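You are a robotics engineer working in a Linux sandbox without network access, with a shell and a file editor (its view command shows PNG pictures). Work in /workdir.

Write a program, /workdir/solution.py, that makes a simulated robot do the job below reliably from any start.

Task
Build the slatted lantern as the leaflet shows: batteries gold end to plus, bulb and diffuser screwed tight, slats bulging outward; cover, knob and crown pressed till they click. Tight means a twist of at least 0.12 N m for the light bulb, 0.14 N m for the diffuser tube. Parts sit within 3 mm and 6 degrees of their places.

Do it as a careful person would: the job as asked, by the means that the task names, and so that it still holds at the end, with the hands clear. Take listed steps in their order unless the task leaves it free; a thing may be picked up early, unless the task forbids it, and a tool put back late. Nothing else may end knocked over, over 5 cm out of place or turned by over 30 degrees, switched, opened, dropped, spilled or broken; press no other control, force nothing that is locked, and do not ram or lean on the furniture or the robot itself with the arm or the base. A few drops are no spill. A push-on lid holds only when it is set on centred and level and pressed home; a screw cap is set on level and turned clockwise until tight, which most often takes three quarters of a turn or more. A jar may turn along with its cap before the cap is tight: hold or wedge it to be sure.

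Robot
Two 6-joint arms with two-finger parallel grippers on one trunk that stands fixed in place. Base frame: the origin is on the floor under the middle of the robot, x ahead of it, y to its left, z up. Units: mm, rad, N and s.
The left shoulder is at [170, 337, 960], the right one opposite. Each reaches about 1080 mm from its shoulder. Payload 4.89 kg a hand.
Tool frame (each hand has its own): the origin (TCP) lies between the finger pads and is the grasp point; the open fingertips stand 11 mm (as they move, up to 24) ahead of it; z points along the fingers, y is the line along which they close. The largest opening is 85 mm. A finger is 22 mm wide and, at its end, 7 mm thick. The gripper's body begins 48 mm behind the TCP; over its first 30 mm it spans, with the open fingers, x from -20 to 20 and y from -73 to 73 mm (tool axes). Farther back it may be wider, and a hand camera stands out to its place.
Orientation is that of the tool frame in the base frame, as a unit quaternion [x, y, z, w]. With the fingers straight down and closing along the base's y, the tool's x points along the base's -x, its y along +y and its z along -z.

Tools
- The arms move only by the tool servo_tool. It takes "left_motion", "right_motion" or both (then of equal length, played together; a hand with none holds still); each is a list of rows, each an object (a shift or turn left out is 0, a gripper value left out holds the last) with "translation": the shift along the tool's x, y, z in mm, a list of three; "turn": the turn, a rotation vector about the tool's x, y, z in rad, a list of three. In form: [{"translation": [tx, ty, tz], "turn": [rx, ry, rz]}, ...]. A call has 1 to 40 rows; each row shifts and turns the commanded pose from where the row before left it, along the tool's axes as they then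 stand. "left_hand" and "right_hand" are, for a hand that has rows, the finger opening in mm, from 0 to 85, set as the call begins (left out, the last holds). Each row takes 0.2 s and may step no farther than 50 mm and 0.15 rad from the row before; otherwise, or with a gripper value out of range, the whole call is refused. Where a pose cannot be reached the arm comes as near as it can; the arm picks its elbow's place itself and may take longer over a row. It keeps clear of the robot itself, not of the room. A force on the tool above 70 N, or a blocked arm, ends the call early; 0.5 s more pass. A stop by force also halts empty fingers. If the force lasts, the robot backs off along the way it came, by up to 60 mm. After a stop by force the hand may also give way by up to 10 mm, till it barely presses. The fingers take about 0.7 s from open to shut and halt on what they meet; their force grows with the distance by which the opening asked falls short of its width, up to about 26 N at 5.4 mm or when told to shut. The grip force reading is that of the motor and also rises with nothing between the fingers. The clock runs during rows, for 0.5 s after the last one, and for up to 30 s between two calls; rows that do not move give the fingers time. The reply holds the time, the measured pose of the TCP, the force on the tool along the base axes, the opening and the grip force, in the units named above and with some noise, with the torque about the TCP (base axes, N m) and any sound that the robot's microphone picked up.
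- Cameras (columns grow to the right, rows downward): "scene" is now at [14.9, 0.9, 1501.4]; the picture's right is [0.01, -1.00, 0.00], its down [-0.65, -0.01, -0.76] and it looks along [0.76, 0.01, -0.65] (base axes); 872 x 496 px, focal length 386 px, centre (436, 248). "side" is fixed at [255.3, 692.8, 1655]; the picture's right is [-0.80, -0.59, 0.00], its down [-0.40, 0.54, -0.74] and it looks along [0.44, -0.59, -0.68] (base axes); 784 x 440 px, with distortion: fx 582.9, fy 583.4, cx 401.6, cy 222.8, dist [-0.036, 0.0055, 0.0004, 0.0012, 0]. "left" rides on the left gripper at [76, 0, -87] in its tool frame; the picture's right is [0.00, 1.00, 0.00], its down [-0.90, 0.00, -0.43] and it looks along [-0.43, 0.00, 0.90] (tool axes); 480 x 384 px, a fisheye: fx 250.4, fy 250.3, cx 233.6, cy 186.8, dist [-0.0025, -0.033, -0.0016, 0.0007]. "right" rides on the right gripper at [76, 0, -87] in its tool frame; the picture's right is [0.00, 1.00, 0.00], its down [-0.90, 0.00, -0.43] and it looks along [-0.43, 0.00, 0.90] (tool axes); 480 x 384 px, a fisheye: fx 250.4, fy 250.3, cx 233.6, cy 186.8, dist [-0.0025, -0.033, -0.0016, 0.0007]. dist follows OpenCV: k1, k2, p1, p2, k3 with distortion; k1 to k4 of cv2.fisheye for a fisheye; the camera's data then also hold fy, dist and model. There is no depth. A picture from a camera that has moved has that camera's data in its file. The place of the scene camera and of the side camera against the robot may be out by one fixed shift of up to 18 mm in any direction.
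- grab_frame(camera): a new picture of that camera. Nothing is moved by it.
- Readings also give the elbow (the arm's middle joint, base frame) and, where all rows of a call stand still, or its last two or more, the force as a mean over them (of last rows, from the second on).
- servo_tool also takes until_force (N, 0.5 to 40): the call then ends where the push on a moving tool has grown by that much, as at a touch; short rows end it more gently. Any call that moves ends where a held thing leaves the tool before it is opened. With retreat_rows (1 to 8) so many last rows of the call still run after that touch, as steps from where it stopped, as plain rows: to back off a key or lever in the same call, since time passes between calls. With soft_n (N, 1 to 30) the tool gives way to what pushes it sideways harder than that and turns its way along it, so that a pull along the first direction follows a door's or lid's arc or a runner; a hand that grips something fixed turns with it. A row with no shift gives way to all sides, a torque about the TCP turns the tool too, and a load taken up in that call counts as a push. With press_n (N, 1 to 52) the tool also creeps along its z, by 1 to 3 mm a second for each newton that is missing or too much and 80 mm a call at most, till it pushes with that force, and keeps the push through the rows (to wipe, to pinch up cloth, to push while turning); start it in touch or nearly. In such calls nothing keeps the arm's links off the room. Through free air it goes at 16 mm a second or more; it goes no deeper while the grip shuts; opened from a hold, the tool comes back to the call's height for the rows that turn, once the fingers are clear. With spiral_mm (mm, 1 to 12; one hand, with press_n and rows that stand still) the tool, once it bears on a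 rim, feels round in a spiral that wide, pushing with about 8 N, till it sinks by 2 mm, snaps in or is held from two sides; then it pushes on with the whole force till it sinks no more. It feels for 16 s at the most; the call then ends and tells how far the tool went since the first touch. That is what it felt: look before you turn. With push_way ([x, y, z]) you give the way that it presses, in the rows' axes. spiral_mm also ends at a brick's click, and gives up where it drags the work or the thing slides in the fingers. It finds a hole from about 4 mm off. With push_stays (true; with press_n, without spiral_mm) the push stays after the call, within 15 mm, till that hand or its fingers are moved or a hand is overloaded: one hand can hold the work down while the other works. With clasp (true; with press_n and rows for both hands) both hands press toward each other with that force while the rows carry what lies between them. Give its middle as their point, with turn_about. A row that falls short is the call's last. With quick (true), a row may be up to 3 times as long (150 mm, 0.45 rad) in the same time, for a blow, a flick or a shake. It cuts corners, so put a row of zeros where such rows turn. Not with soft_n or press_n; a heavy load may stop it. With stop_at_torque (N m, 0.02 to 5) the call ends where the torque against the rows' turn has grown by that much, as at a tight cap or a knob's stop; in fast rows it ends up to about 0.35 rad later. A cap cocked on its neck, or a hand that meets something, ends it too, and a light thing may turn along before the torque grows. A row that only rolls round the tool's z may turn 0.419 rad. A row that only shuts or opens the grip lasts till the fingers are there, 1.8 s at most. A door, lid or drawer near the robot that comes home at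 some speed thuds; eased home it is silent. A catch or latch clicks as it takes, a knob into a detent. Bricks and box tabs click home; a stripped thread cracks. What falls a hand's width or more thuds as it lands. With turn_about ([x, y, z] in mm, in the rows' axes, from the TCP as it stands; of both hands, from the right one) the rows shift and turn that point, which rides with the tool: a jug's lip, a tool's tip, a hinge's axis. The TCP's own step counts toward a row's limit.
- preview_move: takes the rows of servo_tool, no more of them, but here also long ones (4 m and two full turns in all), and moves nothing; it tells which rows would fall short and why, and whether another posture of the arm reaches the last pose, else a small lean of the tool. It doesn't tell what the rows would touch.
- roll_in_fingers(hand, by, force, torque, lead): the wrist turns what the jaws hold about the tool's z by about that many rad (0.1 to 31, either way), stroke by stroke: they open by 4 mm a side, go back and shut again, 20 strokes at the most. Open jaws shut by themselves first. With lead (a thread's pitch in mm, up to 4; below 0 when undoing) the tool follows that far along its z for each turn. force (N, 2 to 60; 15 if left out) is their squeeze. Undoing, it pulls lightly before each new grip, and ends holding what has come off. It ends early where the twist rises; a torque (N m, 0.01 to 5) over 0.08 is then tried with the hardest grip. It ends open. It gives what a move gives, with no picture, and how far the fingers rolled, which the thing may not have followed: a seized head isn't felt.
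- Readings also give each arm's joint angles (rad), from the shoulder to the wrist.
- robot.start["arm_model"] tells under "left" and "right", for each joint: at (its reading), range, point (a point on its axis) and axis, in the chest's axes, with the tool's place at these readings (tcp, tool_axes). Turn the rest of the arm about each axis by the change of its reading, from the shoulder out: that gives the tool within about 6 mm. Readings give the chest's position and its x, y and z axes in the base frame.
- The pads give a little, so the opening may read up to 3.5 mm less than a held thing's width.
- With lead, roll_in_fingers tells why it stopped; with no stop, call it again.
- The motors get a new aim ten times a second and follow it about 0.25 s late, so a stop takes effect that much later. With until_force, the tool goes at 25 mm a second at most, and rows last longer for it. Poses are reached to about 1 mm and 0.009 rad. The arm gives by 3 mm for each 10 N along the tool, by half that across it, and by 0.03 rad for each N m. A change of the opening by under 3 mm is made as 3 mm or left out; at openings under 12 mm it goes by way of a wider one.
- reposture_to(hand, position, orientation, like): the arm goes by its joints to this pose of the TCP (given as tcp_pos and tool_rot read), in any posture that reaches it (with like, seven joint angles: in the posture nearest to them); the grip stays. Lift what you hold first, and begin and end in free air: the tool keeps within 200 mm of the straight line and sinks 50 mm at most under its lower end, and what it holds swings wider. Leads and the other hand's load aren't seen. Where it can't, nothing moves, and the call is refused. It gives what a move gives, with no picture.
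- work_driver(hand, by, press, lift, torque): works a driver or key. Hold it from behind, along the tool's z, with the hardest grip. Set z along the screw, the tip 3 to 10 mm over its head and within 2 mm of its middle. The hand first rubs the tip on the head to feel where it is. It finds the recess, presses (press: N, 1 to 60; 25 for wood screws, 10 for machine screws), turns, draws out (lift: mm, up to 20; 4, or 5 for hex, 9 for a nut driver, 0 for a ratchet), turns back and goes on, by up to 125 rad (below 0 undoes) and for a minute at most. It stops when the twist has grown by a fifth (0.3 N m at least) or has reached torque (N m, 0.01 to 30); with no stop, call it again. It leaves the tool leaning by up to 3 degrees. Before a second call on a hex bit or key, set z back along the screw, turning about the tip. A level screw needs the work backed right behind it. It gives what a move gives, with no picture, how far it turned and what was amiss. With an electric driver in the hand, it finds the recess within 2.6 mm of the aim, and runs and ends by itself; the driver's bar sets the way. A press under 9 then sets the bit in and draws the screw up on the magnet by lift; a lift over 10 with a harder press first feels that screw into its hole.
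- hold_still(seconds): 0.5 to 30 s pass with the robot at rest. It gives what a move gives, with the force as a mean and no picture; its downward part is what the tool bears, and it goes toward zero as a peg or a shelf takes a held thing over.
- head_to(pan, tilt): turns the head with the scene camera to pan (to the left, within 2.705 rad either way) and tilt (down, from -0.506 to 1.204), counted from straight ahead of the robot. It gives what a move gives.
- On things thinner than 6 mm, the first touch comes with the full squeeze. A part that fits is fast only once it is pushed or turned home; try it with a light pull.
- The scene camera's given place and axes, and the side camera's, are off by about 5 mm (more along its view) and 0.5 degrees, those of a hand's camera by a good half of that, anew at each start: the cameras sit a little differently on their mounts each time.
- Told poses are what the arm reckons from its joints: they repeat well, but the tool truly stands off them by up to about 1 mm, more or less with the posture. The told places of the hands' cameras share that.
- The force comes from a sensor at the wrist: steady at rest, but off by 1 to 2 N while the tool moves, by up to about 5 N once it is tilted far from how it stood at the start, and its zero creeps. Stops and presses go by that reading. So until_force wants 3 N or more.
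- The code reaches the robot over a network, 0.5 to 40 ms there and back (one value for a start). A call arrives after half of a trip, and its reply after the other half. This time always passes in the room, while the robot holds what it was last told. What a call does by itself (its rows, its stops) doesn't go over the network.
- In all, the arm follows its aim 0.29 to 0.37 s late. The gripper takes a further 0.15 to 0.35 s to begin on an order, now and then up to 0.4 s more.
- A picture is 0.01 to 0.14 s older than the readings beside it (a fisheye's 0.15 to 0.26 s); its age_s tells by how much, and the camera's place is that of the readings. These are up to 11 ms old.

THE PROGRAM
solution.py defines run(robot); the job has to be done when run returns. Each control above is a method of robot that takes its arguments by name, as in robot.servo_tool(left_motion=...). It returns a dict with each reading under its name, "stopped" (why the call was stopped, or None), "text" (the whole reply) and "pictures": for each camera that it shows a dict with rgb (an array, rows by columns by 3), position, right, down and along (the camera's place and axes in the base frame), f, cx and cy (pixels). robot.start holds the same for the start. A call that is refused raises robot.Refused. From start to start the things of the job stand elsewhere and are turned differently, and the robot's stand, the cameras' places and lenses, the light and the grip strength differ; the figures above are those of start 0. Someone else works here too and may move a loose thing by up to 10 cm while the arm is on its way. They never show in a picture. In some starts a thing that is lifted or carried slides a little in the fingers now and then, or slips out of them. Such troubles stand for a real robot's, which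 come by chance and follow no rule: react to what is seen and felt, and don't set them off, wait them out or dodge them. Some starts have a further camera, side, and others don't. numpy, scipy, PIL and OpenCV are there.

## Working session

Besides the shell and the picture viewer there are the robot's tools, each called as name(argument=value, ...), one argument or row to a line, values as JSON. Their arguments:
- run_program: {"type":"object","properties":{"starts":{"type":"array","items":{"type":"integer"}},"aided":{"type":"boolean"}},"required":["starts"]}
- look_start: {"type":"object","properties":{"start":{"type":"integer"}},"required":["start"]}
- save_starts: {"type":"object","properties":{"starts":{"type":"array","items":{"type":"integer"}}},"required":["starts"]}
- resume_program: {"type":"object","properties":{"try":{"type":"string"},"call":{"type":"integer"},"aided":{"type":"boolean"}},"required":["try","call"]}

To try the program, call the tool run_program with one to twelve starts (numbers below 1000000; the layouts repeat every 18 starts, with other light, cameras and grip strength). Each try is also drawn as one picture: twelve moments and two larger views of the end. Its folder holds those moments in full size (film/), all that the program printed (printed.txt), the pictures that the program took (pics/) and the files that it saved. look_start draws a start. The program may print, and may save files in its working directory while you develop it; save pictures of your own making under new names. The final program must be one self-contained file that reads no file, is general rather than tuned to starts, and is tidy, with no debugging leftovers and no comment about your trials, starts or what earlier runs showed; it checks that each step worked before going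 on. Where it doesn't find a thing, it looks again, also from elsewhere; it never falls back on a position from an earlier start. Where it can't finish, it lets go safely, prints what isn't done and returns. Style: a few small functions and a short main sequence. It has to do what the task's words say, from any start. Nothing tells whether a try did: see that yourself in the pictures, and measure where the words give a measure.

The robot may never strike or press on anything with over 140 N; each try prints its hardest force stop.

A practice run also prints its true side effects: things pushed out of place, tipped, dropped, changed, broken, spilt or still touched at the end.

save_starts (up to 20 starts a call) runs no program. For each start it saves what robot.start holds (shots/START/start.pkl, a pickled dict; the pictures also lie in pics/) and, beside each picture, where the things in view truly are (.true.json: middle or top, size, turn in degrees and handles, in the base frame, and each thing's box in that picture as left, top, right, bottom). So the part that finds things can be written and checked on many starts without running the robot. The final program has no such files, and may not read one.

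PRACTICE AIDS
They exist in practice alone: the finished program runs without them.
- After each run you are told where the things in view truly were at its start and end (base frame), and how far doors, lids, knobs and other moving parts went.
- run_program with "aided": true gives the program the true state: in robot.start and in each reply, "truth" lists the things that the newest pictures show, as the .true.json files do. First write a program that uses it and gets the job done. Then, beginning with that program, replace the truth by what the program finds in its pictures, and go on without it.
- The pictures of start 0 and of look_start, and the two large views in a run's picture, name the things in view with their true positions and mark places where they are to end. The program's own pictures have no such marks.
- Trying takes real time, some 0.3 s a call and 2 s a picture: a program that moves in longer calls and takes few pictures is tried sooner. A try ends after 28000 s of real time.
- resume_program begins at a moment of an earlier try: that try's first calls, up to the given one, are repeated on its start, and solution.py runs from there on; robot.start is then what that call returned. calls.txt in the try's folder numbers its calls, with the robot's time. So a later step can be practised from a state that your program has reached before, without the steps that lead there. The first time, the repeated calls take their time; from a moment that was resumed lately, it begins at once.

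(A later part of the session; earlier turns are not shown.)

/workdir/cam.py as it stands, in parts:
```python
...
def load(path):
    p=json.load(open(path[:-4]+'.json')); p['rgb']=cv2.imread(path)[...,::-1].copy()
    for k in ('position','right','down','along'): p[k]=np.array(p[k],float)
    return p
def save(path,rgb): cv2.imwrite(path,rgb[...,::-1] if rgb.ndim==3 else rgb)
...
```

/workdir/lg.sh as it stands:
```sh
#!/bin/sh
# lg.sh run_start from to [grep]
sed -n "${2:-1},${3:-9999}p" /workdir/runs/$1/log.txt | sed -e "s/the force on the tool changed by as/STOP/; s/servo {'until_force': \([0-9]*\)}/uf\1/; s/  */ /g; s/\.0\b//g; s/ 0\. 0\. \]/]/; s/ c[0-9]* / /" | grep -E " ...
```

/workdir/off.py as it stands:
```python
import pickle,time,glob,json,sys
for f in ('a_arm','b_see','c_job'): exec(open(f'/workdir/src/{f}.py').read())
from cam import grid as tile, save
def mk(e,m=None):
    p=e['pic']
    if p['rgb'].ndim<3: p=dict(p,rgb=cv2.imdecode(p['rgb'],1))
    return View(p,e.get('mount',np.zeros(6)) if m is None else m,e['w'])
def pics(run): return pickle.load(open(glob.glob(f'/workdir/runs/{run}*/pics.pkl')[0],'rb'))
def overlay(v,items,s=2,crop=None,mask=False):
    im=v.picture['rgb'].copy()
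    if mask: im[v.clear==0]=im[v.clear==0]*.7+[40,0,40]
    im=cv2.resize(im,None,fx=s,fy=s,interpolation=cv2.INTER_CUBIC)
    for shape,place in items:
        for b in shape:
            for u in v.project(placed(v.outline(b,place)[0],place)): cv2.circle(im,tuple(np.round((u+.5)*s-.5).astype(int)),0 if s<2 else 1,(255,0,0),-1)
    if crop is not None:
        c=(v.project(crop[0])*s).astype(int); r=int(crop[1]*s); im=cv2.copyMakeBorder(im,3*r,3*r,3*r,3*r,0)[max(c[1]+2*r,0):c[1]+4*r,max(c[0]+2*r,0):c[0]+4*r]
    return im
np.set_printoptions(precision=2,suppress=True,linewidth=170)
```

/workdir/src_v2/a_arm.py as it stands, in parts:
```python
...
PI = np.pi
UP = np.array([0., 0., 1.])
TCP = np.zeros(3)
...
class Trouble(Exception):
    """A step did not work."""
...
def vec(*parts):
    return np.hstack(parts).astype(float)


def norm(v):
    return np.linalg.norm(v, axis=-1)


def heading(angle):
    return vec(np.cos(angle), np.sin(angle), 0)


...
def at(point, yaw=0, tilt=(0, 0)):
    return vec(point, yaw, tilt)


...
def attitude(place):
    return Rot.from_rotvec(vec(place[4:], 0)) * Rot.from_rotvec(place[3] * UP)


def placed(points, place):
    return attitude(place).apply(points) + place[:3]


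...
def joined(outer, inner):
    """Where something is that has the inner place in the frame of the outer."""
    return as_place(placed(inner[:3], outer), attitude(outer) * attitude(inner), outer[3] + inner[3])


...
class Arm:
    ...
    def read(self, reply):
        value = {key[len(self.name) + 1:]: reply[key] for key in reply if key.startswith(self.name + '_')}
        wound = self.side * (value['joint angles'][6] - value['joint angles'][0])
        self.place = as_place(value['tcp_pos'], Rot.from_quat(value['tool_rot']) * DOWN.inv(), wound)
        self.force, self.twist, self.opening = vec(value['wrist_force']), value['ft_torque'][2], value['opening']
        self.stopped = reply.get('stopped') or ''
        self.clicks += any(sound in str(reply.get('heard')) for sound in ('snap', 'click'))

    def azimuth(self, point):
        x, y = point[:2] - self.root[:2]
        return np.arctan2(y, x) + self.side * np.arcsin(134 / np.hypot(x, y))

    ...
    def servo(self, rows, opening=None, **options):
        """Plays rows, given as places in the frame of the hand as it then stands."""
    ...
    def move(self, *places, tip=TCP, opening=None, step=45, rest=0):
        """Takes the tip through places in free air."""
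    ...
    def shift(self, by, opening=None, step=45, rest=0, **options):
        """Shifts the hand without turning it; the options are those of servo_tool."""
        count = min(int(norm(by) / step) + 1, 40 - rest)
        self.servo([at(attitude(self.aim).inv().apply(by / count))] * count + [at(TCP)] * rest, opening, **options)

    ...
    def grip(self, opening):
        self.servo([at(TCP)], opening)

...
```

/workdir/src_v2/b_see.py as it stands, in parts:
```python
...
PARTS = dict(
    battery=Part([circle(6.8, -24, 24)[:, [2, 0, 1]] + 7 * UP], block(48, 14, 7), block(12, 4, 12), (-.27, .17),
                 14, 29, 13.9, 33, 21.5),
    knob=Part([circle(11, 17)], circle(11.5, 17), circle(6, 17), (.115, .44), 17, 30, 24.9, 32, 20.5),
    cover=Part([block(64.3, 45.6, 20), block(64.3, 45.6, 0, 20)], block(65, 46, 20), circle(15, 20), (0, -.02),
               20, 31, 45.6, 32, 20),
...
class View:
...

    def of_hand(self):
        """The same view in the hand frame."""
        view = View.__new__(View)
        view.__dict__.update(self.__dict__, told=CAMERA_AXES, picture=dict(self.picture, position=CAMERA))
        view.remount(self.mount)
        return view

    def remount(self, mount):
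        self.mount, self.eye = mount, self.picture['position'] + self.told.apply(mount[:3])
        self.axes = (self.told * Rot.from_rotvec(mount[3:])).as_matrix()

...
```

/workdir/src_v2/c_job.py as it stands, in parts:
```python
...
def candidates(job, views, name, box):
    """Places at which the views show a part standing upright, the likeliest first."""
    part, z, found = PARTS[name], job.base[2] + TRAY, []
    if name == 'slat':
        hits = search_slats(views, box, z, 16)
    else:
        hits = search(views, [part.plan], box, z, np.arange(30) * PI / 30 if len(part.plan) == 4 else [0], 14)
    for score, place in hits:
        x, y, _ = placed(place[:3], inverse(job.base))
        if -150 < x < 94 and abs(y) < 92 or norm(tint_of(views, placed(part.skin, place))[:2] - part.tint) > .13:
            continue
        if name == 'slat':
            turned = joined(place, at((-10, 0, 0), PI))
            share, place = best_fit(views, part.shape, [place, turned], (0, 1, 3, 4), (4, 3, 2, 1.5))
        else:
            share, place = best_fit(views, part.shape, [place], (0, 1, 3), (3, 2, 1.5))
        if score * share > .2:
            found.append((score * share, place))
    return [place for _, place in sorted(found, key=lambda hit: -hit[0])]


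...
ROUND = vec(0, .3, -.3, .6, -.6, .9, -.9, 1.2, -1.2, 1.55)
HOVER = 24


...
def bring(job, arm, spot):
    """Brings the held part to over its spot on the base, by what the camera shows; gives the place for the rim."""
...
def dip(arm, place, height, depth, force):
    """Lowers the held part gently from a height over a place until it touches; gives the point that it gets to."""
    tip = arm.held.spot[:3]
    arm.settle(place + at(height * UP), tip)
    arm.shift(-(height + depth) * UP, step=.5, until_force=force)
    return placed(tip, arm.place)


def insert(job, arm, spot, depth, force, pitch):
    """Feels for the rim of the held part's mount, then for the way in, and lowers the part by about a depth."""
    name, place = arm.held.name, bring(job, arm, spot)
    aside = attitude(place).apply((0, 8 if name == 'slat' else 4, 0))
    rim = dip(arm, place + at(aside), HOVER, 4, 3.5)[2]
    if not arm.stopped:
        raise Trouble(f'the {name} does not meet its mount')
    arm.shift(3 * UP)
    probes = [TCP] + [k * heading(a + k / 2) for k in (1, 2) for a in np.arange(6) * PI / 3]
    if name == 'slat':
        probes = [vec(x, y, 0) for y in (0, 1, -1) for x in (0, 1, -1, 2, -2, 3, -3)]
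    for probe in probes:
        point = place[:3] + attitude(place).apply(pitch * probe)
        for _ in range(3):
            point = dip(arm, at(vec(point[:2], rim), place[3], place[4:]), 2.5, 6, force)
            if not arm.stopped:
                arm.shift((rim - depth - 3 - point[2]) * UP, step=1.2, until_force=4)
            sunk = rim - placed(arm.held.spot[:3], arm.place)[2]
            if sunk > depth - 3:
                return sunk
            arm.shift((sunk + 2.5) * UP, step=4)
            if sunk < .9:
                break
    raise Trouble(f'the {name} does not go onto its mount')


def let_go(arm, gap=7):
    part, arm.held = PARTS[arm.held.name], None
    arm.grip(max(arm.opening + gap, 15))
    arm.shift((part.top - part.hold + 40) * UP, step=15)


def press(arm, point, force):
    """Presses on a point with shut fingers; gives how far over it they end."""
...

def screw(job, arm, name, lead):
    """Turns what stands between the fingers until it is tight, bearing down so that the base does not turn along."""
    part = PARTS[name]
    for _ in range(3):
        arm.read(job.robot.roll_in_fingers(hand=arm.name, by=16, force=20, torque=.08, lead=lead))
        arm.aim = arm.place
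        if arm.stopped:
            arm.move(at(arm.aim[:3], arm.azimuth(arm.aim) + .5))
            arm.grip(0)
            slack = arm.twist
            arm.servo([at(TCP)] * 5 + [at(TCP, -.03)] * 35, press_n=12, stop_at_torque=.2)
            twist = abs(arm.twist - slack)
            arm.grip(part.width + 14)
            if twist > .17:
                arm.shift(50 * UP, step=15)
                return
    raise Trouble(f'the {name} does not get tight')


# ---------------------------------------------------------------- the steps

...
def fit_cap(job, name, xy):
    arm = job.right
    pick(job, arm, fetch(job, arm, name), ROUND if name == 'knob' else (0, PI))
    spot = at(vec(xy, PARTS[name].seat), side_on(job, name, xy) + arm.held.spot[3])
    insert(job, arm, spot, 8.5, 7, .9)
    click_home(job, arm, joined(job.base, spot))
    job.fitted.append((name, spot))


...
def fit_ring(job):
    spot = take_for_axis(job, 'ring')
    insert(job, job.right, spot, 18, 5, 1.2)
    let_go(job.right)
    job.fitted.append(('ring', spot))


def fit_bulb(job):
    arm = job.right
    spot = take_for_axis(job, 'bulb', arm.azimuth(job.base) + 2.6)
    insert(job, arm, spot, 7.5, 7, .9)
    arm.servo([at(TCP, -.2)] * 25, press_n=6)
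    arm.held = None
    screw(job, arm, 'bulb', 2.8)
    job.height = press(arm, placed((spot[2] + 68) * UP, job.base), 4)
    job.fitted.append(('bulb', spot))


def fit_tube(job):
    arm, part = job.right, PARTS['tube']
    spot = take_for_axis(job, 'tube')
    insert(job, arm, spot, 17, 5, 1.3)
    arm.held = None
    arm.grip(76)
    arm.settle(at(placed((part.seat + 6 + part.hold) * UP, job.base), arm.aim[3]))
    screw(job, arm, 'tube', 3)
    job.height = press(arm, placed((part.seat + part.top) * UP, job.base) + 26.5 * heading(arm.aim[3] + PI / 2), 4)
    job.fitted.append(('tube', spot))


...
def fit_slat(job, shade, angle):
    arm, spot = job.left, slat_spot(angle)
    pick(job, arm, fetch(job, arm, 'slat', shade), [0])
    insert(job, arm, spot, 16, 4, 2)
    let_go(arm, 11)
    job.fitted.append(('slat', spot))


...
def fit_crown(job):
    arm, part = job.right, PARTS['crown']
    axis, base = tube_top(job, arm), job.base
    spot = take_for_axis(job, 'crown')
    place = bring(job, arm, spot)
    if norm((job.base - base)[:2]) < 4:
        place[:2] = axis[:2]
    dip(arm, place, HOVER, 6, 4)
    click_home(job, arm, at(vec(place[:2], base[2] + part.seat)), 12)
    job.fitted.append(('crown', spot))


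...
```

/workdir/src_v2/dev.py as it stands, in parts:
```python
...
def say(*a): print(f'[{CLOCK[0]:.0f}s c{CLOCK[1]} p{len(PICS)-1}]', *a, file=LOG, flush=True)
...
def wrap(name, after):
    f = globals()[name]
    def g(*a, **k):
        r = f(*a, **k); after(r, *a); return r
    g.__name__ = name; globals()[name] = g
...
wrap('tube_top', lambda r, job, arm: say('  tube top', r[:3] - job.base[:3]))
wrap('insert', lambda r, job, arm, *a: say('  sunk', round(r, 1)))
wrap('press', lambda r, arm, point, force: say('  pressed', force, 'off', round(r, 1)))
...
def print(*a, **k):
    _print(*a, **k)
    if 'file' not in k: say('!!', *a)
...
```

```bash
cd /workdir && cat ev.py; ./lg.sh 016_start10 140 200; echo; ./lg.sh 016_start9 1 9999 | grep -v ' base \[' | grep -B8 -A8 '!!'
```

```text
from off import *
# real in-hand slides (by truth) and loose things that moved
for d in sorted(glob.glob(f'runs/{sys.argv[1]}_start*'),key=lambda d:int(d.split('start')[1])):
    P=pickle.load(open(d+'/pics.pkl','rb')); out=[]; ref=None; prev=None
    for k,e in enumerate(P):
        if e['held']:
            name=e['held'][0]; T=[t for t in e['truth'] if name in t['name'].split()[-1]]
            if T:
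                t=min(T,key=lambda t:norm(vec(t['centre'])-joined(e['place'],at((0,0,-58 if name=='slat' else -20)))[:3]))
                h=placed(vec(t['centre']),inverse(e['place']))
                if e['caller']=='pick': ref=h
                elif norm(h-ref)>2.6: out.append(f'p{k} slide {name} {(h-ref).round(1)} t{t["tilt"]}'); ref=h
        elif e['truth']:
            if prev is not None:
                for t in e['truth']:
                    same=[u for u in prev if u['name']==t['name']]
                    near=min([norm(vec(u['centre'])-t['centre']) for u in same] or [0])
                    base=[u for u in e['truth']+prev if 'base' in u['name']][0]
                    if near>6 and (norm(vec(base['centre'][:2])-t['centre'][:2])>125) and len(same)>=sum(u['name']==t['name'] for u in e['truth']): out.append(f'p{k} moved {t["name"].split()[-1]} {near:.0f} -> {t["centre"]} y{t["yaw"]:.0f} t{t["tilt"]}')
            prev=e['truth']+[u for u in prev or [] if u['name'] not in [t['name'] for t in e['truth']]]
    print(d.split('_')[1],'; '.join(out)[:420])
[1286s p79] carried to z 60
[1286s p80] base [797.41 57.67] -0.0049 0.89 
[1293s p81] base [797.37 57.65] -0.0051 0.90 
[1303s p81] touch [ 0.2 -0.4 0.5] S
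[1315s p81] dip [ 0.4 0.7 -6.1] 
[1324s p81] dip [-0.2 0.1 -5.9] 
[1334s p81] dip [-0.1 -0.2 -6.4] 
[1346s p81] dip [ 0.3 -0.2 -7.9] 
[1360s p81] dip [ 0.4 -0. -6.1] 
[1371s p81] dip [ 0. -0.2 -6.7] 
[1383s p81] dip [ 0.1 -0. 3. ] S
[1395s p81] dip [ 0.4 0.4 -6.2] 
[1410s p81] dip [-0.2 -0.2 -6.7] 
[1424s p81] dip [ 0.6 0.3 -6.4] 
[1435s p81] dip [-0.5 0.3 3. ] S
[1443s p81] dip [0. 0.4 0.3] S
[1452s p81] dip [-0.2 -0.2 3. ] S
[1458s p81] dip [-0.1 -0.3 2.8] S
[1466s p81] dip [ 0.1 -0.6 2.5] S
[1474s p81] dip [0. 1.2 2.9] S
[1482s p81] dip [-0. -0.4 2.3] S
[1491s p81] dip [-0.3 0.9 2.7] S
[1502s p81] dip [-0.2 -0.3 -6.7] 
[1517s p81] dip [ 0. -0. -6.3] 
[1532s p81] dip [ 0.1 -0. -6.2] 
[1543s p81] dip [0.3 0.1 3.2] S
[1552s p81] dip [ 0.2 -0.3 3.1] S
[1562s p81] dip [ 0.7 -0.7 2.2] S
[1567s p81] dip [-0.3 0.4 2.7] S
[1578s p81] dip [-0.1 -0.4 3. ] S
[1587s p81] dip [ 0.6 -0.3 2.6] S
[1596s p81] dip [ 0.6 -0.3 -0.4] S
[1606s p81] dip [ 0.7 -0.1 3.5] S
[1607s p81] !! fit_slat: the slat does not go onto its mount
[1615s p81] carried to z 62
[1634s p83] base [798.09 56.97] -0.0086 0.93 
[1634s p83] find_base [798.09 56.97 739.33 -0.01]
[1640s p86] survey dsl[756 383] dsl[762 339]
[1651s p88] part slat [761.8 337.86 743.33 0.11 -0.01] 0.84 true [752, 337, 815] y-172 t0
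[1670s p88] carried to z 60
[1670s p89] base [797.66 57.58] -0.007 0.90 
[1678s p90] base [797.44 57.59] -0.0067 0.90 
[1688s p90] touch [-0.1 -0.1 -0.1] S
[1695s p90] dip [ 0.3 0.2 -6.2] 
[1698s p90] sunk 16.2
[1701s p90] DONE fit_slat dark 1.8849555921538759
[1713s p92] part slat [756.05 381.15 743.33 0.11 -0.01] 0.87 true [746, 380, 815] y-172 t0
[1739s p92] carried to z 60
[1739s p93] base [797.17 57.71] -0.0093 0.90 
[1746s p94] base [797.2 57.94] -0.0081 0.90 
[1757s p94] touch [-0. -0.9 -0. ] S
[1769s p94] dip [-0.2 -0.1 -6.2] 
[1772s p94] sunk 16.1
[1775s p94] DONE fit_slat dark 4.39822971502571
[1784s p97] survey 
[1792s p100] survey 
[1801s p103] survey 
[1801s p103] !! fit_slat: the slat is not to be seen
[1808s p105] base [793.83 57.8 ] -0.0028 0.80 
[1808s p105] find_base [793.83 57.8 739.33 -0. ]
[1814s p108] survey 

[846s p51] carried to z 61
[861s p53] touch [-0.5 0.1 21.5] S
[874s p53] dip [-0.1 -0.1 -6.2] 
[877s p53] sunk 16
[879s p53] DONE fit_slat pale 0
[890s p55] part slat [786.67 264.64 742.42 0.01 -0. ] 0.81 true [776, 265, 815] y-179 t0
[905s p55] carried to z 60
[927s p57] touch [-0.2 0.6 -2.9] 
[927s p57] !! fit_slat: the slat does not meet its mount
[936s p57] carried to z 57
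[952s p59] find_base [780.72 -3.99 740.26 0. ]
[958s p62] survey psl[787 263] psl[884 355] psl[885 311] psl[887 267] dsl[789 219] dsl[890 178] dsl[784 351] dsl[785 308] psl[885 311]
[964s p64] part slat [785.58 264.39 744.26 0.03 0. ] 0.89 true [776, 264, 815] y-178 t0
[986s p64] carried to z 60
[1008s p66] touch [ 0.2 0.1 -0.5] S
[1019s p66] dip [ 0.4 1.3 -5.7] 
[1022s p66] sunk 16.1
--
[1085s p70] sunk 16
[1087s p70] DONE fit_slat pale 5.026548245743669
[1100s p72] part slat [884.49 310.62 744.26 6.29 -0. ] 0.87 true [875, 311, 815] y-178 t0
[1115s p72] carried to z 168
[1138s p74] touch [0.2 0.7 0. ] S
[1144s p74] dip [-0.7 0.7 -5.9] 
[1147s p74] sunk 15.8
[1149s p74] DONE fit_slat pale 2.5132741228718345
[1153s p75] !! fit_slat: the slat is not where it was seen
[1161s p77] find_base [780.68 -3.84 740.26 0. ]
[1166s p80] survey psl[884 354] dsl[891 177] dsl[785 307] dsl[789 219] dsl[784 351] dsl[890 221]
[1178s p82] part slat [883.6 354.77 744.26 0.02 0. ] 0.86 true [874, 354, 815] y-179 t0
[1202s p82] carried to z 60
[1219s p84] touch [-0.4 -0. 0. ] S
[1228s p84] dip [-1. -0.4 -6.3] 
[1231s p84] sunk 16.3
[1233s p84] DONE fit_slat pale 3.7699111843077517
```

```bash
cd /workdir && for s in 0 3 6 9 10 11 15 16; do echo "== $s: touches: $(./lg.sh 016_start$s 1 9999 touch | sed 's/.*touch \[//; s/\].*//' | awk '{printf "%s ", $3}')"; echo "   dips: $(./lg.sh 016_start$s 1 9999 'dip|DONE' | awk '/dip/{n++} /DONE/{printf "%s%d ", substr($4,5,2), n; n=0}')"; echo "   $(./lg.sh 016_start$s 1 9999 'stop_at_torque|pressed 4|tube top' | sed 's/.*Tz//; s/the torque.*//; s/^\[[0-9]*s p[0-9]*\]//' | tr '\n' ' ')"; ./lg.sh 016_start$s 1 9999 | tail -4 | sed 's/^/      /' | cut -c1-130; done
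```

```text
== 0: touches: -6.9 -5.4 0. 0.1 0. 0.1 0.5 2.9 0.1 -0.1 -0.3 -0.3 4.2 -0. -0.2 -0. 0. -3.2 
   dips: _n0 ba0 ba0 ca2 ca1 _n0 ri1 bu2 tu1 sl1 sl1 sl1 sl1 sl1 sl1 sl1 sl1 sl1 sl1 cr0 
    -0.19 w 34.9   pressed 4 off 0.1  -0.23 w 55.6   pressed 4 off 0.2  tube top [-0.42 -0.45 35.76] 
      [1540s p95] touch [ 0.2 0. -3.2] 
      [1554s p95] uf16 [793.5 56.4 958.4] F [ 0.4 -0.7 2. ] Tz 0.03 w 0 STOP snap 
      [1556s p95] pressed 16 off 0.9
      [1556s p95] DONE fit_crown
== 3: touches: -7.1 -5.8 2.3 -0.2 -0.3 0.1 -0.4 0.7 1.5 0.6 0.6 0.1 1.5 0.9 1.3 -0.1 0.4 -4.1 
   dips: _n0 ba0 ba0 ca1 ca1 _n0 ri1 bu1 tu1 sl1 sl1 sl1 sl1 sl3 sl1 sl1 sl1 sl1 sl1 cr0 
    -0.15 w 34.9   -0.23 w 33.9   pressed 4 off -0.1  -0.23 w 56   pressed 4 off -0.1  tube top [-1.41 -0.1 35.82] 
      [1584s p97] touch [-0.3 0.3 -4.1] 
      [1599s p97] uf16 [795.5 47.9 956.9] F [-1.4 -1.3 16.1] Tz -0.01 w 0 snap 
      [1600s p97] pressed 16 off 0.5
      [1600s p97] DONE fit_crown
== 6: touches: -7.3 -5.2 -0.4 0.3 -0.6 0. -0.5 0.6 0.2 -0.9 -0.8 -0.9 0.7 0.3 -0.3 -0.5 -0.7 -4. 
   dips: _n0 ba0 ba0 ca1 ca1 _n0 ri1 bu1 tu1 sl1 sl1 sl1 sl1 sl1 sl1 sl1 sl1 sl1 sl1 cr0 
    -0.21 w 34.5   pressed 4 off 0  -0.21 w 55.2   pressed 4 off -0.1  tube top [-3.64 -1.28 35.27]  tube top [-3.31 -1.11 35.62] 
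      [1472s p103] touch [ 0.9 -0.3 -4. ] 
      [1486s p103] uf16 [786.2 3.2 957.7] F [-0.5 0. 1.6] Tz 0.02 w 0 STOP snap 
      [1487s p103] pressed 16 off 1
      [1487s p103] DONE fit_crown
== 9: touches: -7.1 -5.7 -0.1 -0.2 0. 0.6 0.3 21.5 -2.9 -0.5 -0.1 0. 0. 0.2 -0.5 -0.1 3.9 -0.2 -3.6 
   dips: _n0 ba0 ba0 ca2 ca4 _n0 ri1 bu1 tu1 sl1 sl1 sl1 sl1 sl1 sl3 sl1 sl1 sl4 sl1 cr0 
    -0.1 w 34.5   -0.24 w 34.8   pressed 4 off 0  -0.21 w 55.1   pressed 4 off 0.3  tube top [-1.67 -0.78 35.74] 
      [1680s p110] touch [ 0.2 0.8 -3.6] 
      [1694s p110] uf16 [780.7 -4.9 958.5] F [-0.4 0.2 1. ] Tz -0.01 w 0 STOP snap 
      [1696s p110] pressed 16 off 0.9
      [1696s p110] DONE fit_crown
== 10: touches: -7.3 -5.5 2.3 -0. 0. 0.5 0.3 0.9 1. 4.7 0.4 0.7 0.9 0.7 0.5 -0.1 -0. 
   dips: _n0 ba0 ba0 ca1 ca1 _n0 ri1 bu1 tu1 sl1 sl1 sl3 sl1 sl1 sl1 sl1 sl30 sl1 
    -0.19 w 34.5   pressed 4 off 0.2  -0.24 w 55.5   pressed 4 off 0.3 
      [1908s p142] survey 
      [1917s p145] survey 
      [1917s p145] !! fit_slat: the slat is not to be seen
      [1919s p145] !! Not done: the slat is not to be seen. Missing: ['crown', 'slat']
== 11: touches: -7.1 -5.7 0. -0.1 -0. 0.6 0.8 0.4 0.2 5. 0.2 0.2 0.5 0.4 0.1 0.4 0.3 -3.6 
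   dips: _n0 ba0 ba0 ca1 ca5 _n0 ri1 bu1 tu1 sl1 sl1 sl3 sl1 sl1 sl1 sl1 sl1 sl1 sl1 cr0 
    -0.14 w 34.3   -0.21 w 34.7   pressed 4 off -0.3  -0.2 w 55   pressed 4 off -0  tube top [-0.25 -0.02 35.74] 
      [1560s p93] touch [ 0.1 0.1 -3.6] 
      [1570s p93] uf16 [762.9 45.7 958.4] F [0.5 0.7 1.1] Tz 0.01 w 0 STOP snap 
      [1571s p93] pressed 16 off 0.7
      [1571s p93] DONE fit_crown
== 15: touches: -7.5 -6. 0. -0.4 0.2 0.7 0.4 -1.8 -1.5 -1.4 -1.6 -1.4 -1.3 -1.6 -1.2 -1.7 -1.4 -0.6 
   dips: _n0 ba0 ba0 ca1 ca1 _n0 ri1 bu1 tu1 sl1 sl1 sl1 sl1 sl1 sl1 sl1 sl1 sl1 sl1 cr0 
    -0.2 w 34.3   pressed 4 off -0.6  -0.08 w 55.1   -0.22 w 56.1   pressed 4 off -0.3  tube top [-0.38 -0.16 35.94] 
      [1505s p95] touch [ 0.2 -0.2 -0.6] S
      [1519s p95] uf16 [796. 49.8 958.4] F [-0.7 -0.3 15.6] Tz 0.01 w 0 snap 
      [1520s p95] pressed 16 off 0.5
      [1520s p95] DONE fit_crown
== 16: touches: -7.4 -6.7 0. -0. 0.1 0.6 0.2 -0.7 -0.9 -0.7 -0.8 -0.8 -0.8 -0.5 -0.9 -0.7 -1. -3.6 
   dips: _n0 ba0 ba0 ca1 ca4 _n0 ri1 bu1 tu1 sl1 sl1 sl1 sl1 sl1 sl1 sl1 sl1 sl1 sl1 cr0 
    -0.21 w 34.4   pressed 4 off -0.6  -0.23 w 55.2   pressed 4 off -0.4  tube top [-0.11 -0.4 35.42] 
      [1553s p95] touch [ 0.5 -0.4 -3.6] 
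      [1568s p95] uf16 [795.7 53.9 958.4] F [-0.3 -0.1 2.9] Tz -0.02 w 0 STOP snap 
      [1570s p95] pressed 16 off 0.2
      [1570s p95] DONE fit_crown
```

```bash
cd /workdir && ls runs/016_start10; head -5 runs/016_start10/calls.txt | cut -c1-300; grep -n 'c[0-9]* p81\]' runs/016_start10/log.txt | head -5; awk '$0 ~ /^ *(69[0-9]|70[0-9]|71[0-9])[ :.]/' runs/016_start10/calls.txt | cut -c1-250 | head -30
```

```text
calls.txt
film
film.png
log.txt
pics
pics.pkl
printed.txt
solution.py
1 2.1 s servo_tool
2 3.0 s servo_tool
3 5.2 s servo_tool
4 5.2 s grab_frame
5 7.1 s servo_tool
142:[1293s c679 p81]   base [797.37  57.65] -0.0051 0.90 
143:[1303s c681 p81]   touch [ 0.2 -0.4  0.5] S
144:[1315s c688 p81]   dip [ 0.4  0.7 -6.1] 
145:[1324s c692 p81]   dip [-0.2  0.1 -5.9] 
146:[1334s c696 p81]   dip [-0.1 -0.2 -6.4] 
690 1318.7 s servo_tool
691 1320.0 s servo_tool
692 1324.3 s servo_tool
693 1326.5 s servo_tool
694 1328.0 s servo_tool
695 1329.4 s servo_tool
696 1333.7 s servo_tool
697 1336.2 s servo_tool
698 1337.7 s servo_tool
699 1339.0 s servo_tool
700 1340.3 s servo_tool
701 1341.6 s servo_tool
702 1345.9 s servo_tool
703 1348.1 s servo_tool
704 1349.6 s servo_tool
705 1350.9 s servo_tool
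706 1352.2 s servo_tool
707 1353.6 s servo_tool
708 1354.9 s servo_tool
709 1356.2 s servo_tool
710 1360.5 s servo_tool
711 1362.9 s servo_tool
712 1364.4 s servo_tool
713 1365.7 s servo_tool
714 1367.0 s servo_tool
715 1371.3 s servo_tool
716 1373.7 s servo_tool
717 1375.2 s servo_tool
718 1376.5 s servo_tool
719 1377.8 s servo_tool
```

```bash
cd /workdir && cat off.py; sed -i "s/elif norm(h-ref)>2.6/elif ref is not None and norm(h-ref)>2.6/" ev.py; ./lg.sh 016_start9 1 12 | cut -c1-150
```

```text
import pickle,time,glob,json,sys
for f in ('a_arm','b_see','c_job'): exec(open(f'/workdir/src/{f}.py').read())
from cam import grid as tile, save
def mk(e,m=None):
    p=e['pic']
    if p['rgb'].ndim<3: p=dict(p,rgb=cv2.imdecode(p['rgb'],1))
    return View(p,e.get('mount',np.zeros(6)) if m is None else m,e['w'])
def pics(run): return pickle.load(open(glob.glob(f'/workdir/runs/{run}*/pics.pkl')[0],'rb'))
def overlay(v,items,s=2,crop=None,mask=False):
    im=v.picture['rgb'].copy()
    if mask: im[v.clear==0]=im[v.clear==0]*.7+[40,0,40]
    im=cv2.resize(im,None,fx=s,fy=s,interpolation=cv2.INTER_CUBIC)
    for shape,place in items:
        for b in shape:
            for u in v.project(placed(v.outline(b,place)[0],place)): cv2.circle(im,tuple(np.round((u+.5)*s-.5).astype(int)),0 if s<2 else 1,(255,0,0),-1)
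    if crop is not None:
        c=(v.project(crop[0])*s).astype(int); r=int(crop[1]*s); im=cv2.copyMakeBorder(im,3*r,3*r,3*r,3*r,0)[max(c[1]+2*r,0):c[1]+4*r,max(c[0]+2*r,0):c[0]+4*r]
    return im
np.set_printoptions(precision=2,suppress=True,linewidth=170)
[8s p1] find_base [842.18 -6.8 740. -0.03]
[23s p6] calibrated left [846.67 -2.82 738.42 -0.02] [-0.79 -0.34 6.53 -0.5 0.94 -0.7 ]
[33s p9] survey psl[788 266] psl[790 178] psl[885 357] psl[888 269] psl[887 313] dsl[789 222] dsl[786 310] dsl[786 355] dsl[890 180] psl[885 357]
[42s p11] base [849.6 -4.04] -0.0224 0.83 
[42s p11] find_base [849.6 -4.04 738.42 -0.02]
[57s p16] calibrated right [846.78 -3.34 740.26 -0.02] [-0.82 -1.99 3.73 -0.04 0.48 -0.1 ]
[66s p19] survey ba[ 730 -365] ba[ 780 -365] kn[ 731 -181] co[ 750 -266] ri[ 794 -181] bu[ 862 -181] tu[ 934 -186] cr[ 896 -336]
[66s p19] DONE draw_near
[86s p21] part battery [ 779.44 -365.53 744.26 4.71 0. ] 0.80 true [779, -364, 751] y-90 t9
[103s p21] carried to z 57
[103s p22] base [846.07 -3.58] -0.0249 0.84 
[110s p23] base [846.28 -3.6 ] -0.0247 0.87 
```

```bash
cd /workdir && cat > t11.py <<'E'
from off import *
P=pics('016_start10')
ims=[]
for k in (79,80,81,83):
    e=P[k]; v=mk(e); items=[]
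    if e['held']: items.append((PARTS['slat'].shape, joined(e['place'],e['held'][3])))
    ims.append(overlay(v,items,s=1.6))
    print(k,e['caller'],e['place'], [ (t['centre'],t['yaw'],t['tilt']) for t in e['truth'] if 'slat' in t['name'] and t['centre'][1]<150])
save('v/a.png',tile(ims,2))
E
python3 t11.py; python3 ev.py 016
```

```text
79 pick [872.5  265.2  925.2    0.11  -0.01   0.  ] [([747.0, 21.0, 831.0], -144.0, 0), ([748.0, 95.0, 831.0], 144.0, 0), ([850.0, 94.0, 831.0], 36.0, 0), ([817.0, -2.0, 831.0], -73.0, 0), ([818.0, 117.0, 831.0], 72.0, 0), ([861.0, 57.0, 831.0], 0.0, 0), ([849.0, 21.0, 831.0], -36.0, 0)]
80 bring [783.6  107.5  927.9   -1.26   0.     0.  ] [([747.0, 21.0, 831.0], -144.0, 0), ([780.0, 117.0, 871.0], 108.0, 0), ([748.0, 95.0, 831.0], 144.0, 0), ([850.0, 94.0, 831.0], 36.0, 0), ([817.0, -2.0, 831.0], -73.0, 0), ([818.0, 117.0, 831.0], 72.0, 0), ([861.0, 57.0, 831.0], 0.0, 0), ([849.0, 21.0, 831.0], -36.0, 0)]
81 bring [782.5  107.4  928.1   -1.26   0.     0.  ] [([747.0, 21.0, 831.0], -144.0, 0), ([779.0, 117.0, 871.0], 108.0, 0), ([748.0, 95.0, 831.0], 144.0, 0), ([850.0, 94.0, 831.0], 36.0, 0), ([817.0, -2.0, 831.0], -73.0, 0), ([818.0, 117.0, 831.0], 72.0, 0), ([861.0, 57.0, 831.0], 0.0, 0), ([849.0, 21.0, 831.0], -36.0, 0)]
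83 overview [ 704.4    20.2  1104.7    -0.     -0.     -0.25] [([747.0, 21.0, 831.0], -144.0, 0), ([748.0, 95.0, 831.0], 144.0, 0), ([850.0, 94.0, 831.0], 36.0, 0), ([817.0, -3.0, 831.0], -73.0, 0), ([818.0, 117.0, 831.0], 72.0, 0), ([861.0, 57.0, 831.0], 0.0, 0), ([849.0, 20.0, 831.0], -36.0, 0)]
start0 
start3 
start6 
start9 
start10 p82 moved slat 89 -> [937.0, 274.0, 766.0] y8 t98
start11 
start15 
start16 
```

View /workdir/v/a.png

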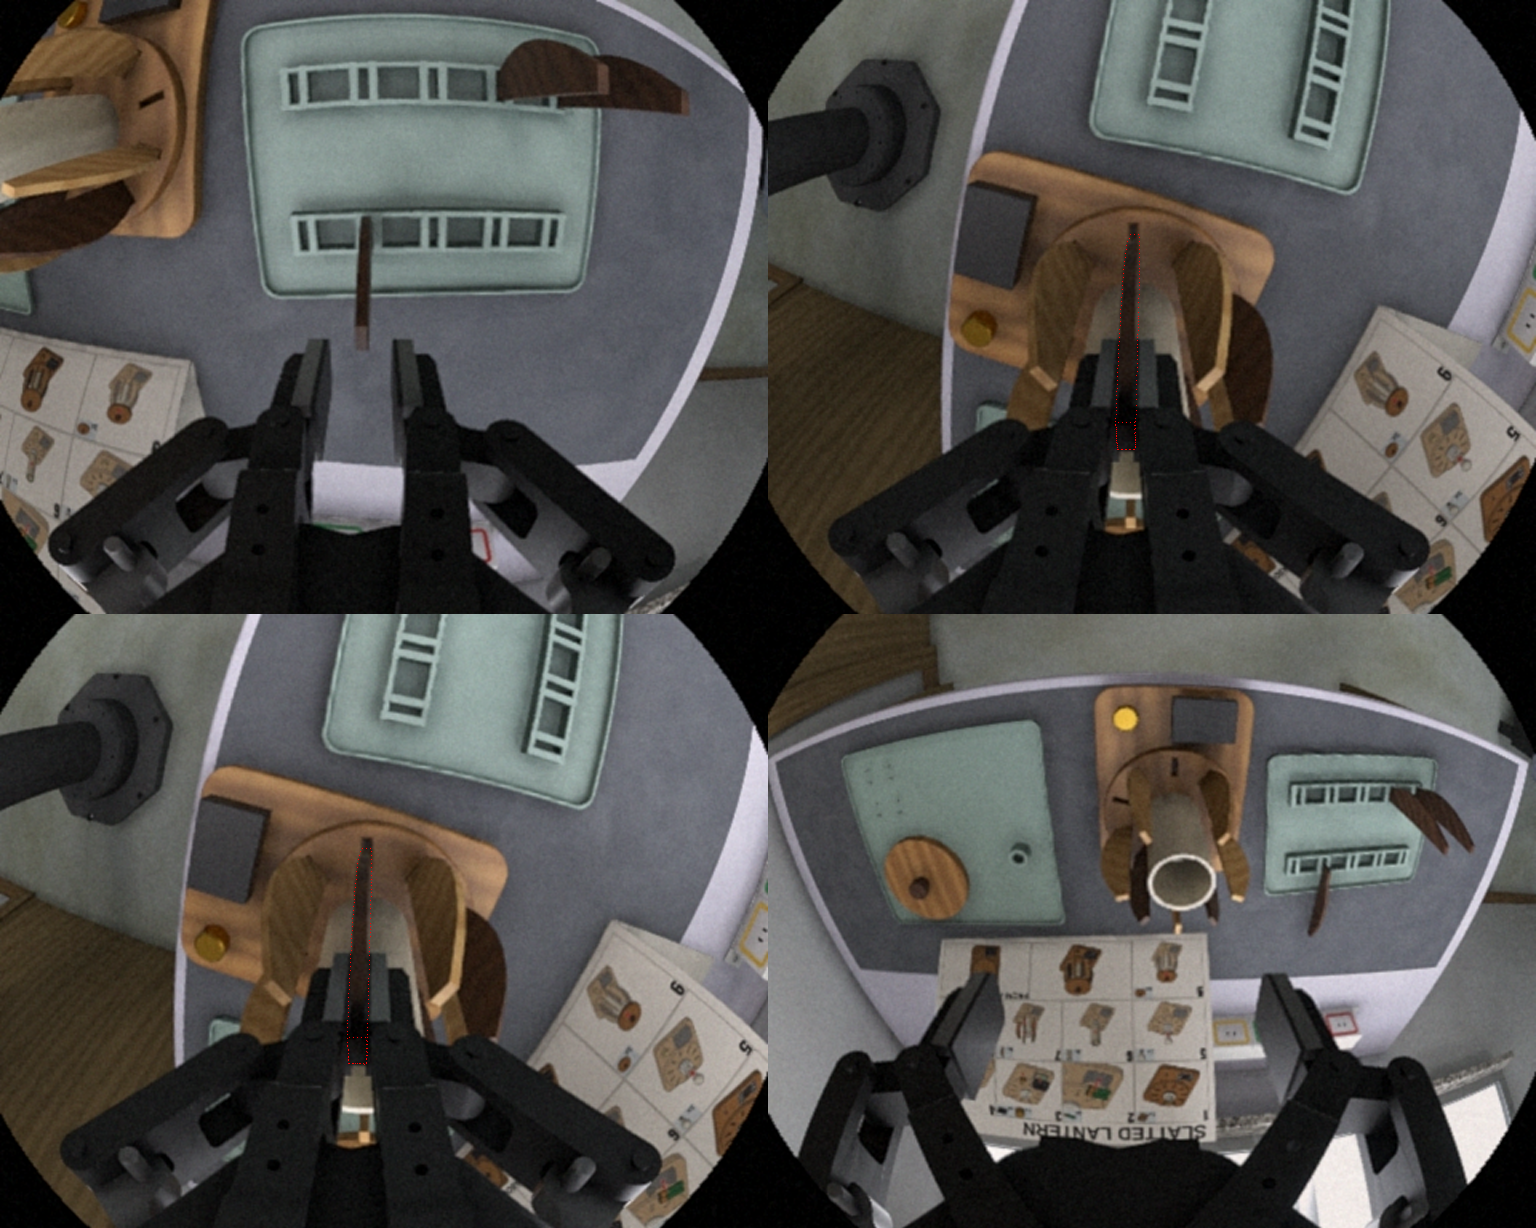

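```bash
cd /workdir && grep -H 'left the tool\|slipped' runs/01[3-6]*/log.txt | cut -c1-230; python3 ev.py 015 | cut -c1-300; grep -H 'thud' runs/016*/log.txt | cut -c1-200
```

```text
runs/013_start1/log.txt:[1557s c1032 p121]     servo {} [ 795.9 -385.1  938.4] F [-0.3  0.2 -1.6] Tz 0.0 w 0.0 the held thing left the tool; the co   
runs/013_start1/log.txt:[1557s c1032 p121] !! fit_crown: the crown slipped out of the fingers
runs/015_start0/log.txt:[157s c99 p27]     servo {} [ 770.7 -176.9  831.5] F [ 0.5  0.  -0.1] Tz 0.03 w 0.0 the held thing left the tool; the co   
runs/015_start0/log.txt:[157s c99 p27] !! fit_battery: the battery slipped out of the fingers
runs/015_start9/log.txt:[1055s c630 p107]     servo {} [ 787.3  277.1 1017.7] F [-0.6 -0.3 -0.7] Tz -0.03 w 0.0 the held thing left the tool; the co   
runs/015_start9/log.txt:[1055s c630 p107] !! fit_slat: the slat slipped out of the fingers
start0 p28 moved battery 79 -> [777.0, -236.0, 751.0] y-91 t36
start2 p84 moved slat 14 -> [675.0, 338.0, 815.0] y174 t4; p84 moved slat 15 -> [661.0, 208.0, 815.0] y174 t5; p87 slide slat [ -0.9  -0.4 -12.9] t1; p89 moved slat 140 -> [820.0, 113.0, 761.0] y-112 t110; p89 moved slat 18 -> [767.0, 262.0, 815.0] y173 t5; p89 moved slat 19 -> [673.0, 319.0, 815.0]
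start4 
start6 p73 moved slat 6 -> [910.0, 335.0, 815.0] y175 t3; p78 moved slat 7 -> [907.0, 295.0, 815.0] y176 t2; p78 moved slat 6 -> [897.0, 163.0, 816.0] y176 t2; p78 moved slat 12 -> [810.0, 347.0, 815.0] y176 t3; p78 moved slat 8 -> [808.0, 304.0, 815.0] y176 t3; p83 moved slat 11 -> [802.0, 218.0, 8
start7 
start8 
start9 p67 moved slat 6 -> [876.0, 320.0, 815.0] y-180 t3; p67 moved slat 164 -> [822.0, -152.0, 755.0] y-175 t97; p72 moved slat 11 -> [875.0, 217.0, 816.0] y180 t2; p72 moved slat 18 -> [875.0, 302.0, 815.0] y180 t5; p72 moved slat 14 -> [875.0, 171.0, 815.0] y180 t3; p72 moved slat 9 -> [876.0, 2
start10 p43 moved ring 67 -> [846.0, -170.0, 750.0] y-91 t0; p72 slide slat [ 0.5 -0.4 -2.9] t1; p97 slide slat [ 0.3  0.5 -5.4] t1; p99 moved slat 137 -> [925.0, 91.0, 762.0] y113 t106; p107 slide slat [-0.3 -0.  -4.2] t1
start11 p31 moved knob 29 -> [615.0, -155.0, 752.0] y-90 t0; p91 slide slat [ 0.7 -0.  -4.3] t2
start12 
start13 p37 moved knob 31 -> [772.0, -252.0, 752.0] y-92 t0
start14 
```

```bash
cd /workdir
python3 - <<'E'
import re
p='/workdir/src/c_job.py'; s=open(p).read()
old=s[s.index('def insert(job'):s.index('def let_go')]
new='''def feel_in(arm, place, depth, force, probes):
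    """Feels for the rim at a place, then for the way in; tells whether the held part went in by about a depth."""
    rim = dip(arm, place + at(attitude(place).apply(probes[-1] * 2)), HOVER, 8, 3.5)[2]
    if not arm.stopped:
        raise Trouble(f'the {arm.held.name} does not meet its mount')
    arm.shift(3 * UP)
    for probe in probes:
        point = place[:3] + attitude(place).apply(probe)
        for _ in range(3):
            point = dip(arm, at(vec(point[:2], rim), place[3], place[4:]), 2.5, 6, force)
            if not arm.stopped:
                arm.shift((rim - depth - 3 - point[2]) * UP, step=1.2, until_force=4)
            sunk = rim - placed(arm.held.spot[:3], arm.place)[2]
            if sunk > .62 * depth:
                return True
            arm.shift((sunk + 2.5) * UP, step=4)
            if sunk < -1.5:
                return False
            if sunk < .9:
                break
    return False


def insert(job, arm, spot, depth, force, pitch):
    """Brings the held part to its spot and lowers it into its mount."""
    probes = [TCP] + [k * pitch * heading(a) for k in (1, 2) for a in np.arange(-2.5 + k % 2 / 2, 4) * PI / 3][:-1]
    for _ in range(4):
        if feel_in(arm, bring(job, arm, spot), depth, force, probes):
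            return
    raise Trouble(f'the {arm.held.name} does not go onto its mount')


'''
print(old[:200])
E
```

```text
def insert(job, arm, spot, depth, force, pitch):
    """Feels for the rim of the held part's mount, then for the way in, and lowers the part by about a depth."""
    name, place = arm.held.name, bring
```

```bash
cd /workdir && python3 - <<'E'
p='/workdir/src/c_job.py'; s=open(p).read()
old=s[s.index('def insert(job'):s.index('def let_go')]
new='''def feel_in(arm, place, depth, force, probes):
    """Feels for the rim at a place, then for the way in; tells whether the held part went in by about a depth."""
    rim = dip(arm, place + at(attitude(place).apply((0, 6, 0))), HOVER, 8, 3.5)[2]
    if not arm.stopped:
        raise Trouble(f'the {arm.held.name} does not meet its mount')
    arm.shift(3 * UP)
    for probe in probes:
        point = placed(probe, place)
        for _ in range(3):
            point = dip(arm, at(vec(point[:2], rim), place[3], place[4:]), 2.5, 6, force)
            if not arm.stopped:
                arm.shift((rim - depth - 3 - point[2]) * UP, step=1.2, until_force=4)
            sunk = rim - placed(arm.held.spot[:3], arm.place)[2]
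            if sunk > .62 * depth:
                return True
            arm.shift((sunk + 2.5) * UP, step=4)
            if sunk < -1.8:
                return False
            if sunk < .9:
                break
    return False


def insert(job, arm, spot, depth, force, probes):
    """Brings the held part to its spot and lowers it into its mount."""
    for _ in range(4):
        if feel_in(arm, bring(job, arm, spot), depth, force, probes):
            return
        arm.shift(HOVER * UP, step=8)
    raise Trouble(f'the {arm.held.name} does not go onto its mount')


'''
s=s.replace(old,new)
s=s.replace('''HOVER = 24
''','''HOLE_PROBES = np.array([TCP] + [k * heading(a + k / 2) for k in (1, 2) for a in np.arange(6) * PI / 3])
SLOT_PROBES = np.array([(x, y, 0) for y in (0, 2, -2) for x in (0, 2, -2, 4, -4)])
HOVER = 26
''')
s=s.replace("insert(job, arm, spot, 8.5, 7, .9)","insert(job, arm, spot, 10.5, 7, .9 * HOLE_PROBES)")
s=s.replace("insert(job, job.right, spot, 18, 5, 1.2)","insert(job, job.right, spot, 18, 5, 1.2 * HOLE_PROBES)")
s=s.replace("insert(job, arm, spot, 7.5, 7, .9)","insert(job, arm, spot, 7.5, 7, .9 * HOLE_PROBES)")
s=s.replace("insert(job, arm, spot, 17, 5, 1.3)","insert(job, arm, spot, 17.5, 5, 1.3 * HOLE_PROBES)")
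s=s.replace("insert(job, arm, spot, 16, 4, 2)","insert(job, arm, spot, 16, 4, SLOT_PROBES)")
s=s.replace("dip(arm, place, HOVER, 6, 4)","dip(arm, place, HOVER, 8, 4)")
s=s.replace('''    return [place for _, place in sorted(found, key=lambda hit: -hit[0])]
''','''    places = [place for _, place in sorted(found, key=lambda hit: -hit[0])]
    return [place for i, place in enumerate(places) if all(norm((place - other)[:2]) > 12 for other in places[:i])]
''')
old=s[s.index('def screw(job'):s.index('# ---------------------------------------------------------------- the steps')]
new='''def screw(job, arm, name, lead, aside):
    """Turns what stands between the fingers until it is tight, then feels its top to make sure that it is home."""
    part = PARTS[name]
    for _ in range(4):
        arm.read(job.robot.roll_in_fingers(hand=arm.name, by=16, force=20, torque=.08, lead=lead))
        arm.aim = arm.place
        if arm.stopped and tighten(arm, part.width + 14) > .17:
            arm.shift(50 * UP, step=15)
            if press(arm, placed((part.seat + part.top) * UP, job.base) + aside * heading(arm.aim[3] + PI / 2), 4) < 2.5:
                return
            break
    raise Trouble(f'the {name} does not screw home')


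'''
new='''def tighten(arm, opening):
    """Twists what stands between the fingers, bearing down so that the base does not turn along; gives the twist."""
    arm.move(at(arm.aim[:3], arm.azimuth(arm.aim) + .5))
    arm.grip(0)
    slack = arm.twist
    arm.servo([at(TCP)] * 5 + [at(TCP, -.03)] * 35, press_n=12, stop_at_torque=.2)
    twist = abs(arm.twist - slack)
    arm.grip(opening)
    return twist


'''+new
s=s.replace(old,new)
s=s.replace('''    screw(job, arm, 'bulb', 2.8)
    job.height = press(arm, placed((spot[2] + 68) * UP, job.base), 4)
''','''    screw(job, arm, 'bulb', 2.8, 0)
''')
s=s.replace('''    screw(job, arm, 'tube', 3)
    job.height = press(arm, placed((part.seat + part.top) * UP, job.base) + 26.5 * heading(arm.aim[3] + PI / 2), 4)
''','''    screw(job, arm, 'tube', 3, 26.5)
''')
open(p,'w').write(s)
p='/workdir/src/b_see.py'; s=open(p).read()
old=s[s.index('    def of_hand'):s.index('    def remount')]
s=s.replace(old,'')
open(p,'w').write(s)
p='/workdir/src/dev.py'; s=open(p).read()
s=s.replace("wrap('insert', lambda r, job, arm, *a: say('  sunk', round(r, 1)))","wrap('feel_in', lambda r, arm, place, *a: say('  in' if r else '  NOT in', round(placed(arm.held.spot[:3], arm.place)[2] - place[2], 1)))\nwrap('tighten', lambda r, *a: say('  twist', round(r, 2)))")
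open(p,'w').write(s)
E
./mk.sh && python3 - <<'E'
import pickle
P=pickle.load(open('/workdir/runs/016_start10/pics.pkl','rb'))
for t in P[83]['truth'][:3]+[t for t in P[85]['truth'] if t['tilt']>20]: print(t)
E
```

```text
{'name': 'lantern base', 'centre': [770.0, 58.0, 773.0], 'size': [165.0, 225.0, 66.0], 'yaw': -90.0, 'tilt': 0, 'foot_top_z': [740.0, 806.0]}
{'name': 'pale slat', 'centre': [747.0, 21.0, 831.0], 'size': [32.0, 5.0, 143.0], 'yaw': -144.0, 'tilt': 0, 'foot_top_z': [760.0, 903.0]}
{'name': 'dark slat', 'centre': [937.0, 274.0, 766.0], 'size': [32.0, 5.0, 143.0], 'yaw': 8.0, 'tilt': 98, 'foot_top_z': [740.0, 792.0]}
{'name': 'dark slat', 'centre': [937.0, 274.0, 766.0], 'size': [32.0, 5.0, 143.0], 'yaw': 8.0, 'tilt': 98, 'foot_top_z': [740.0, 792.0]}
```

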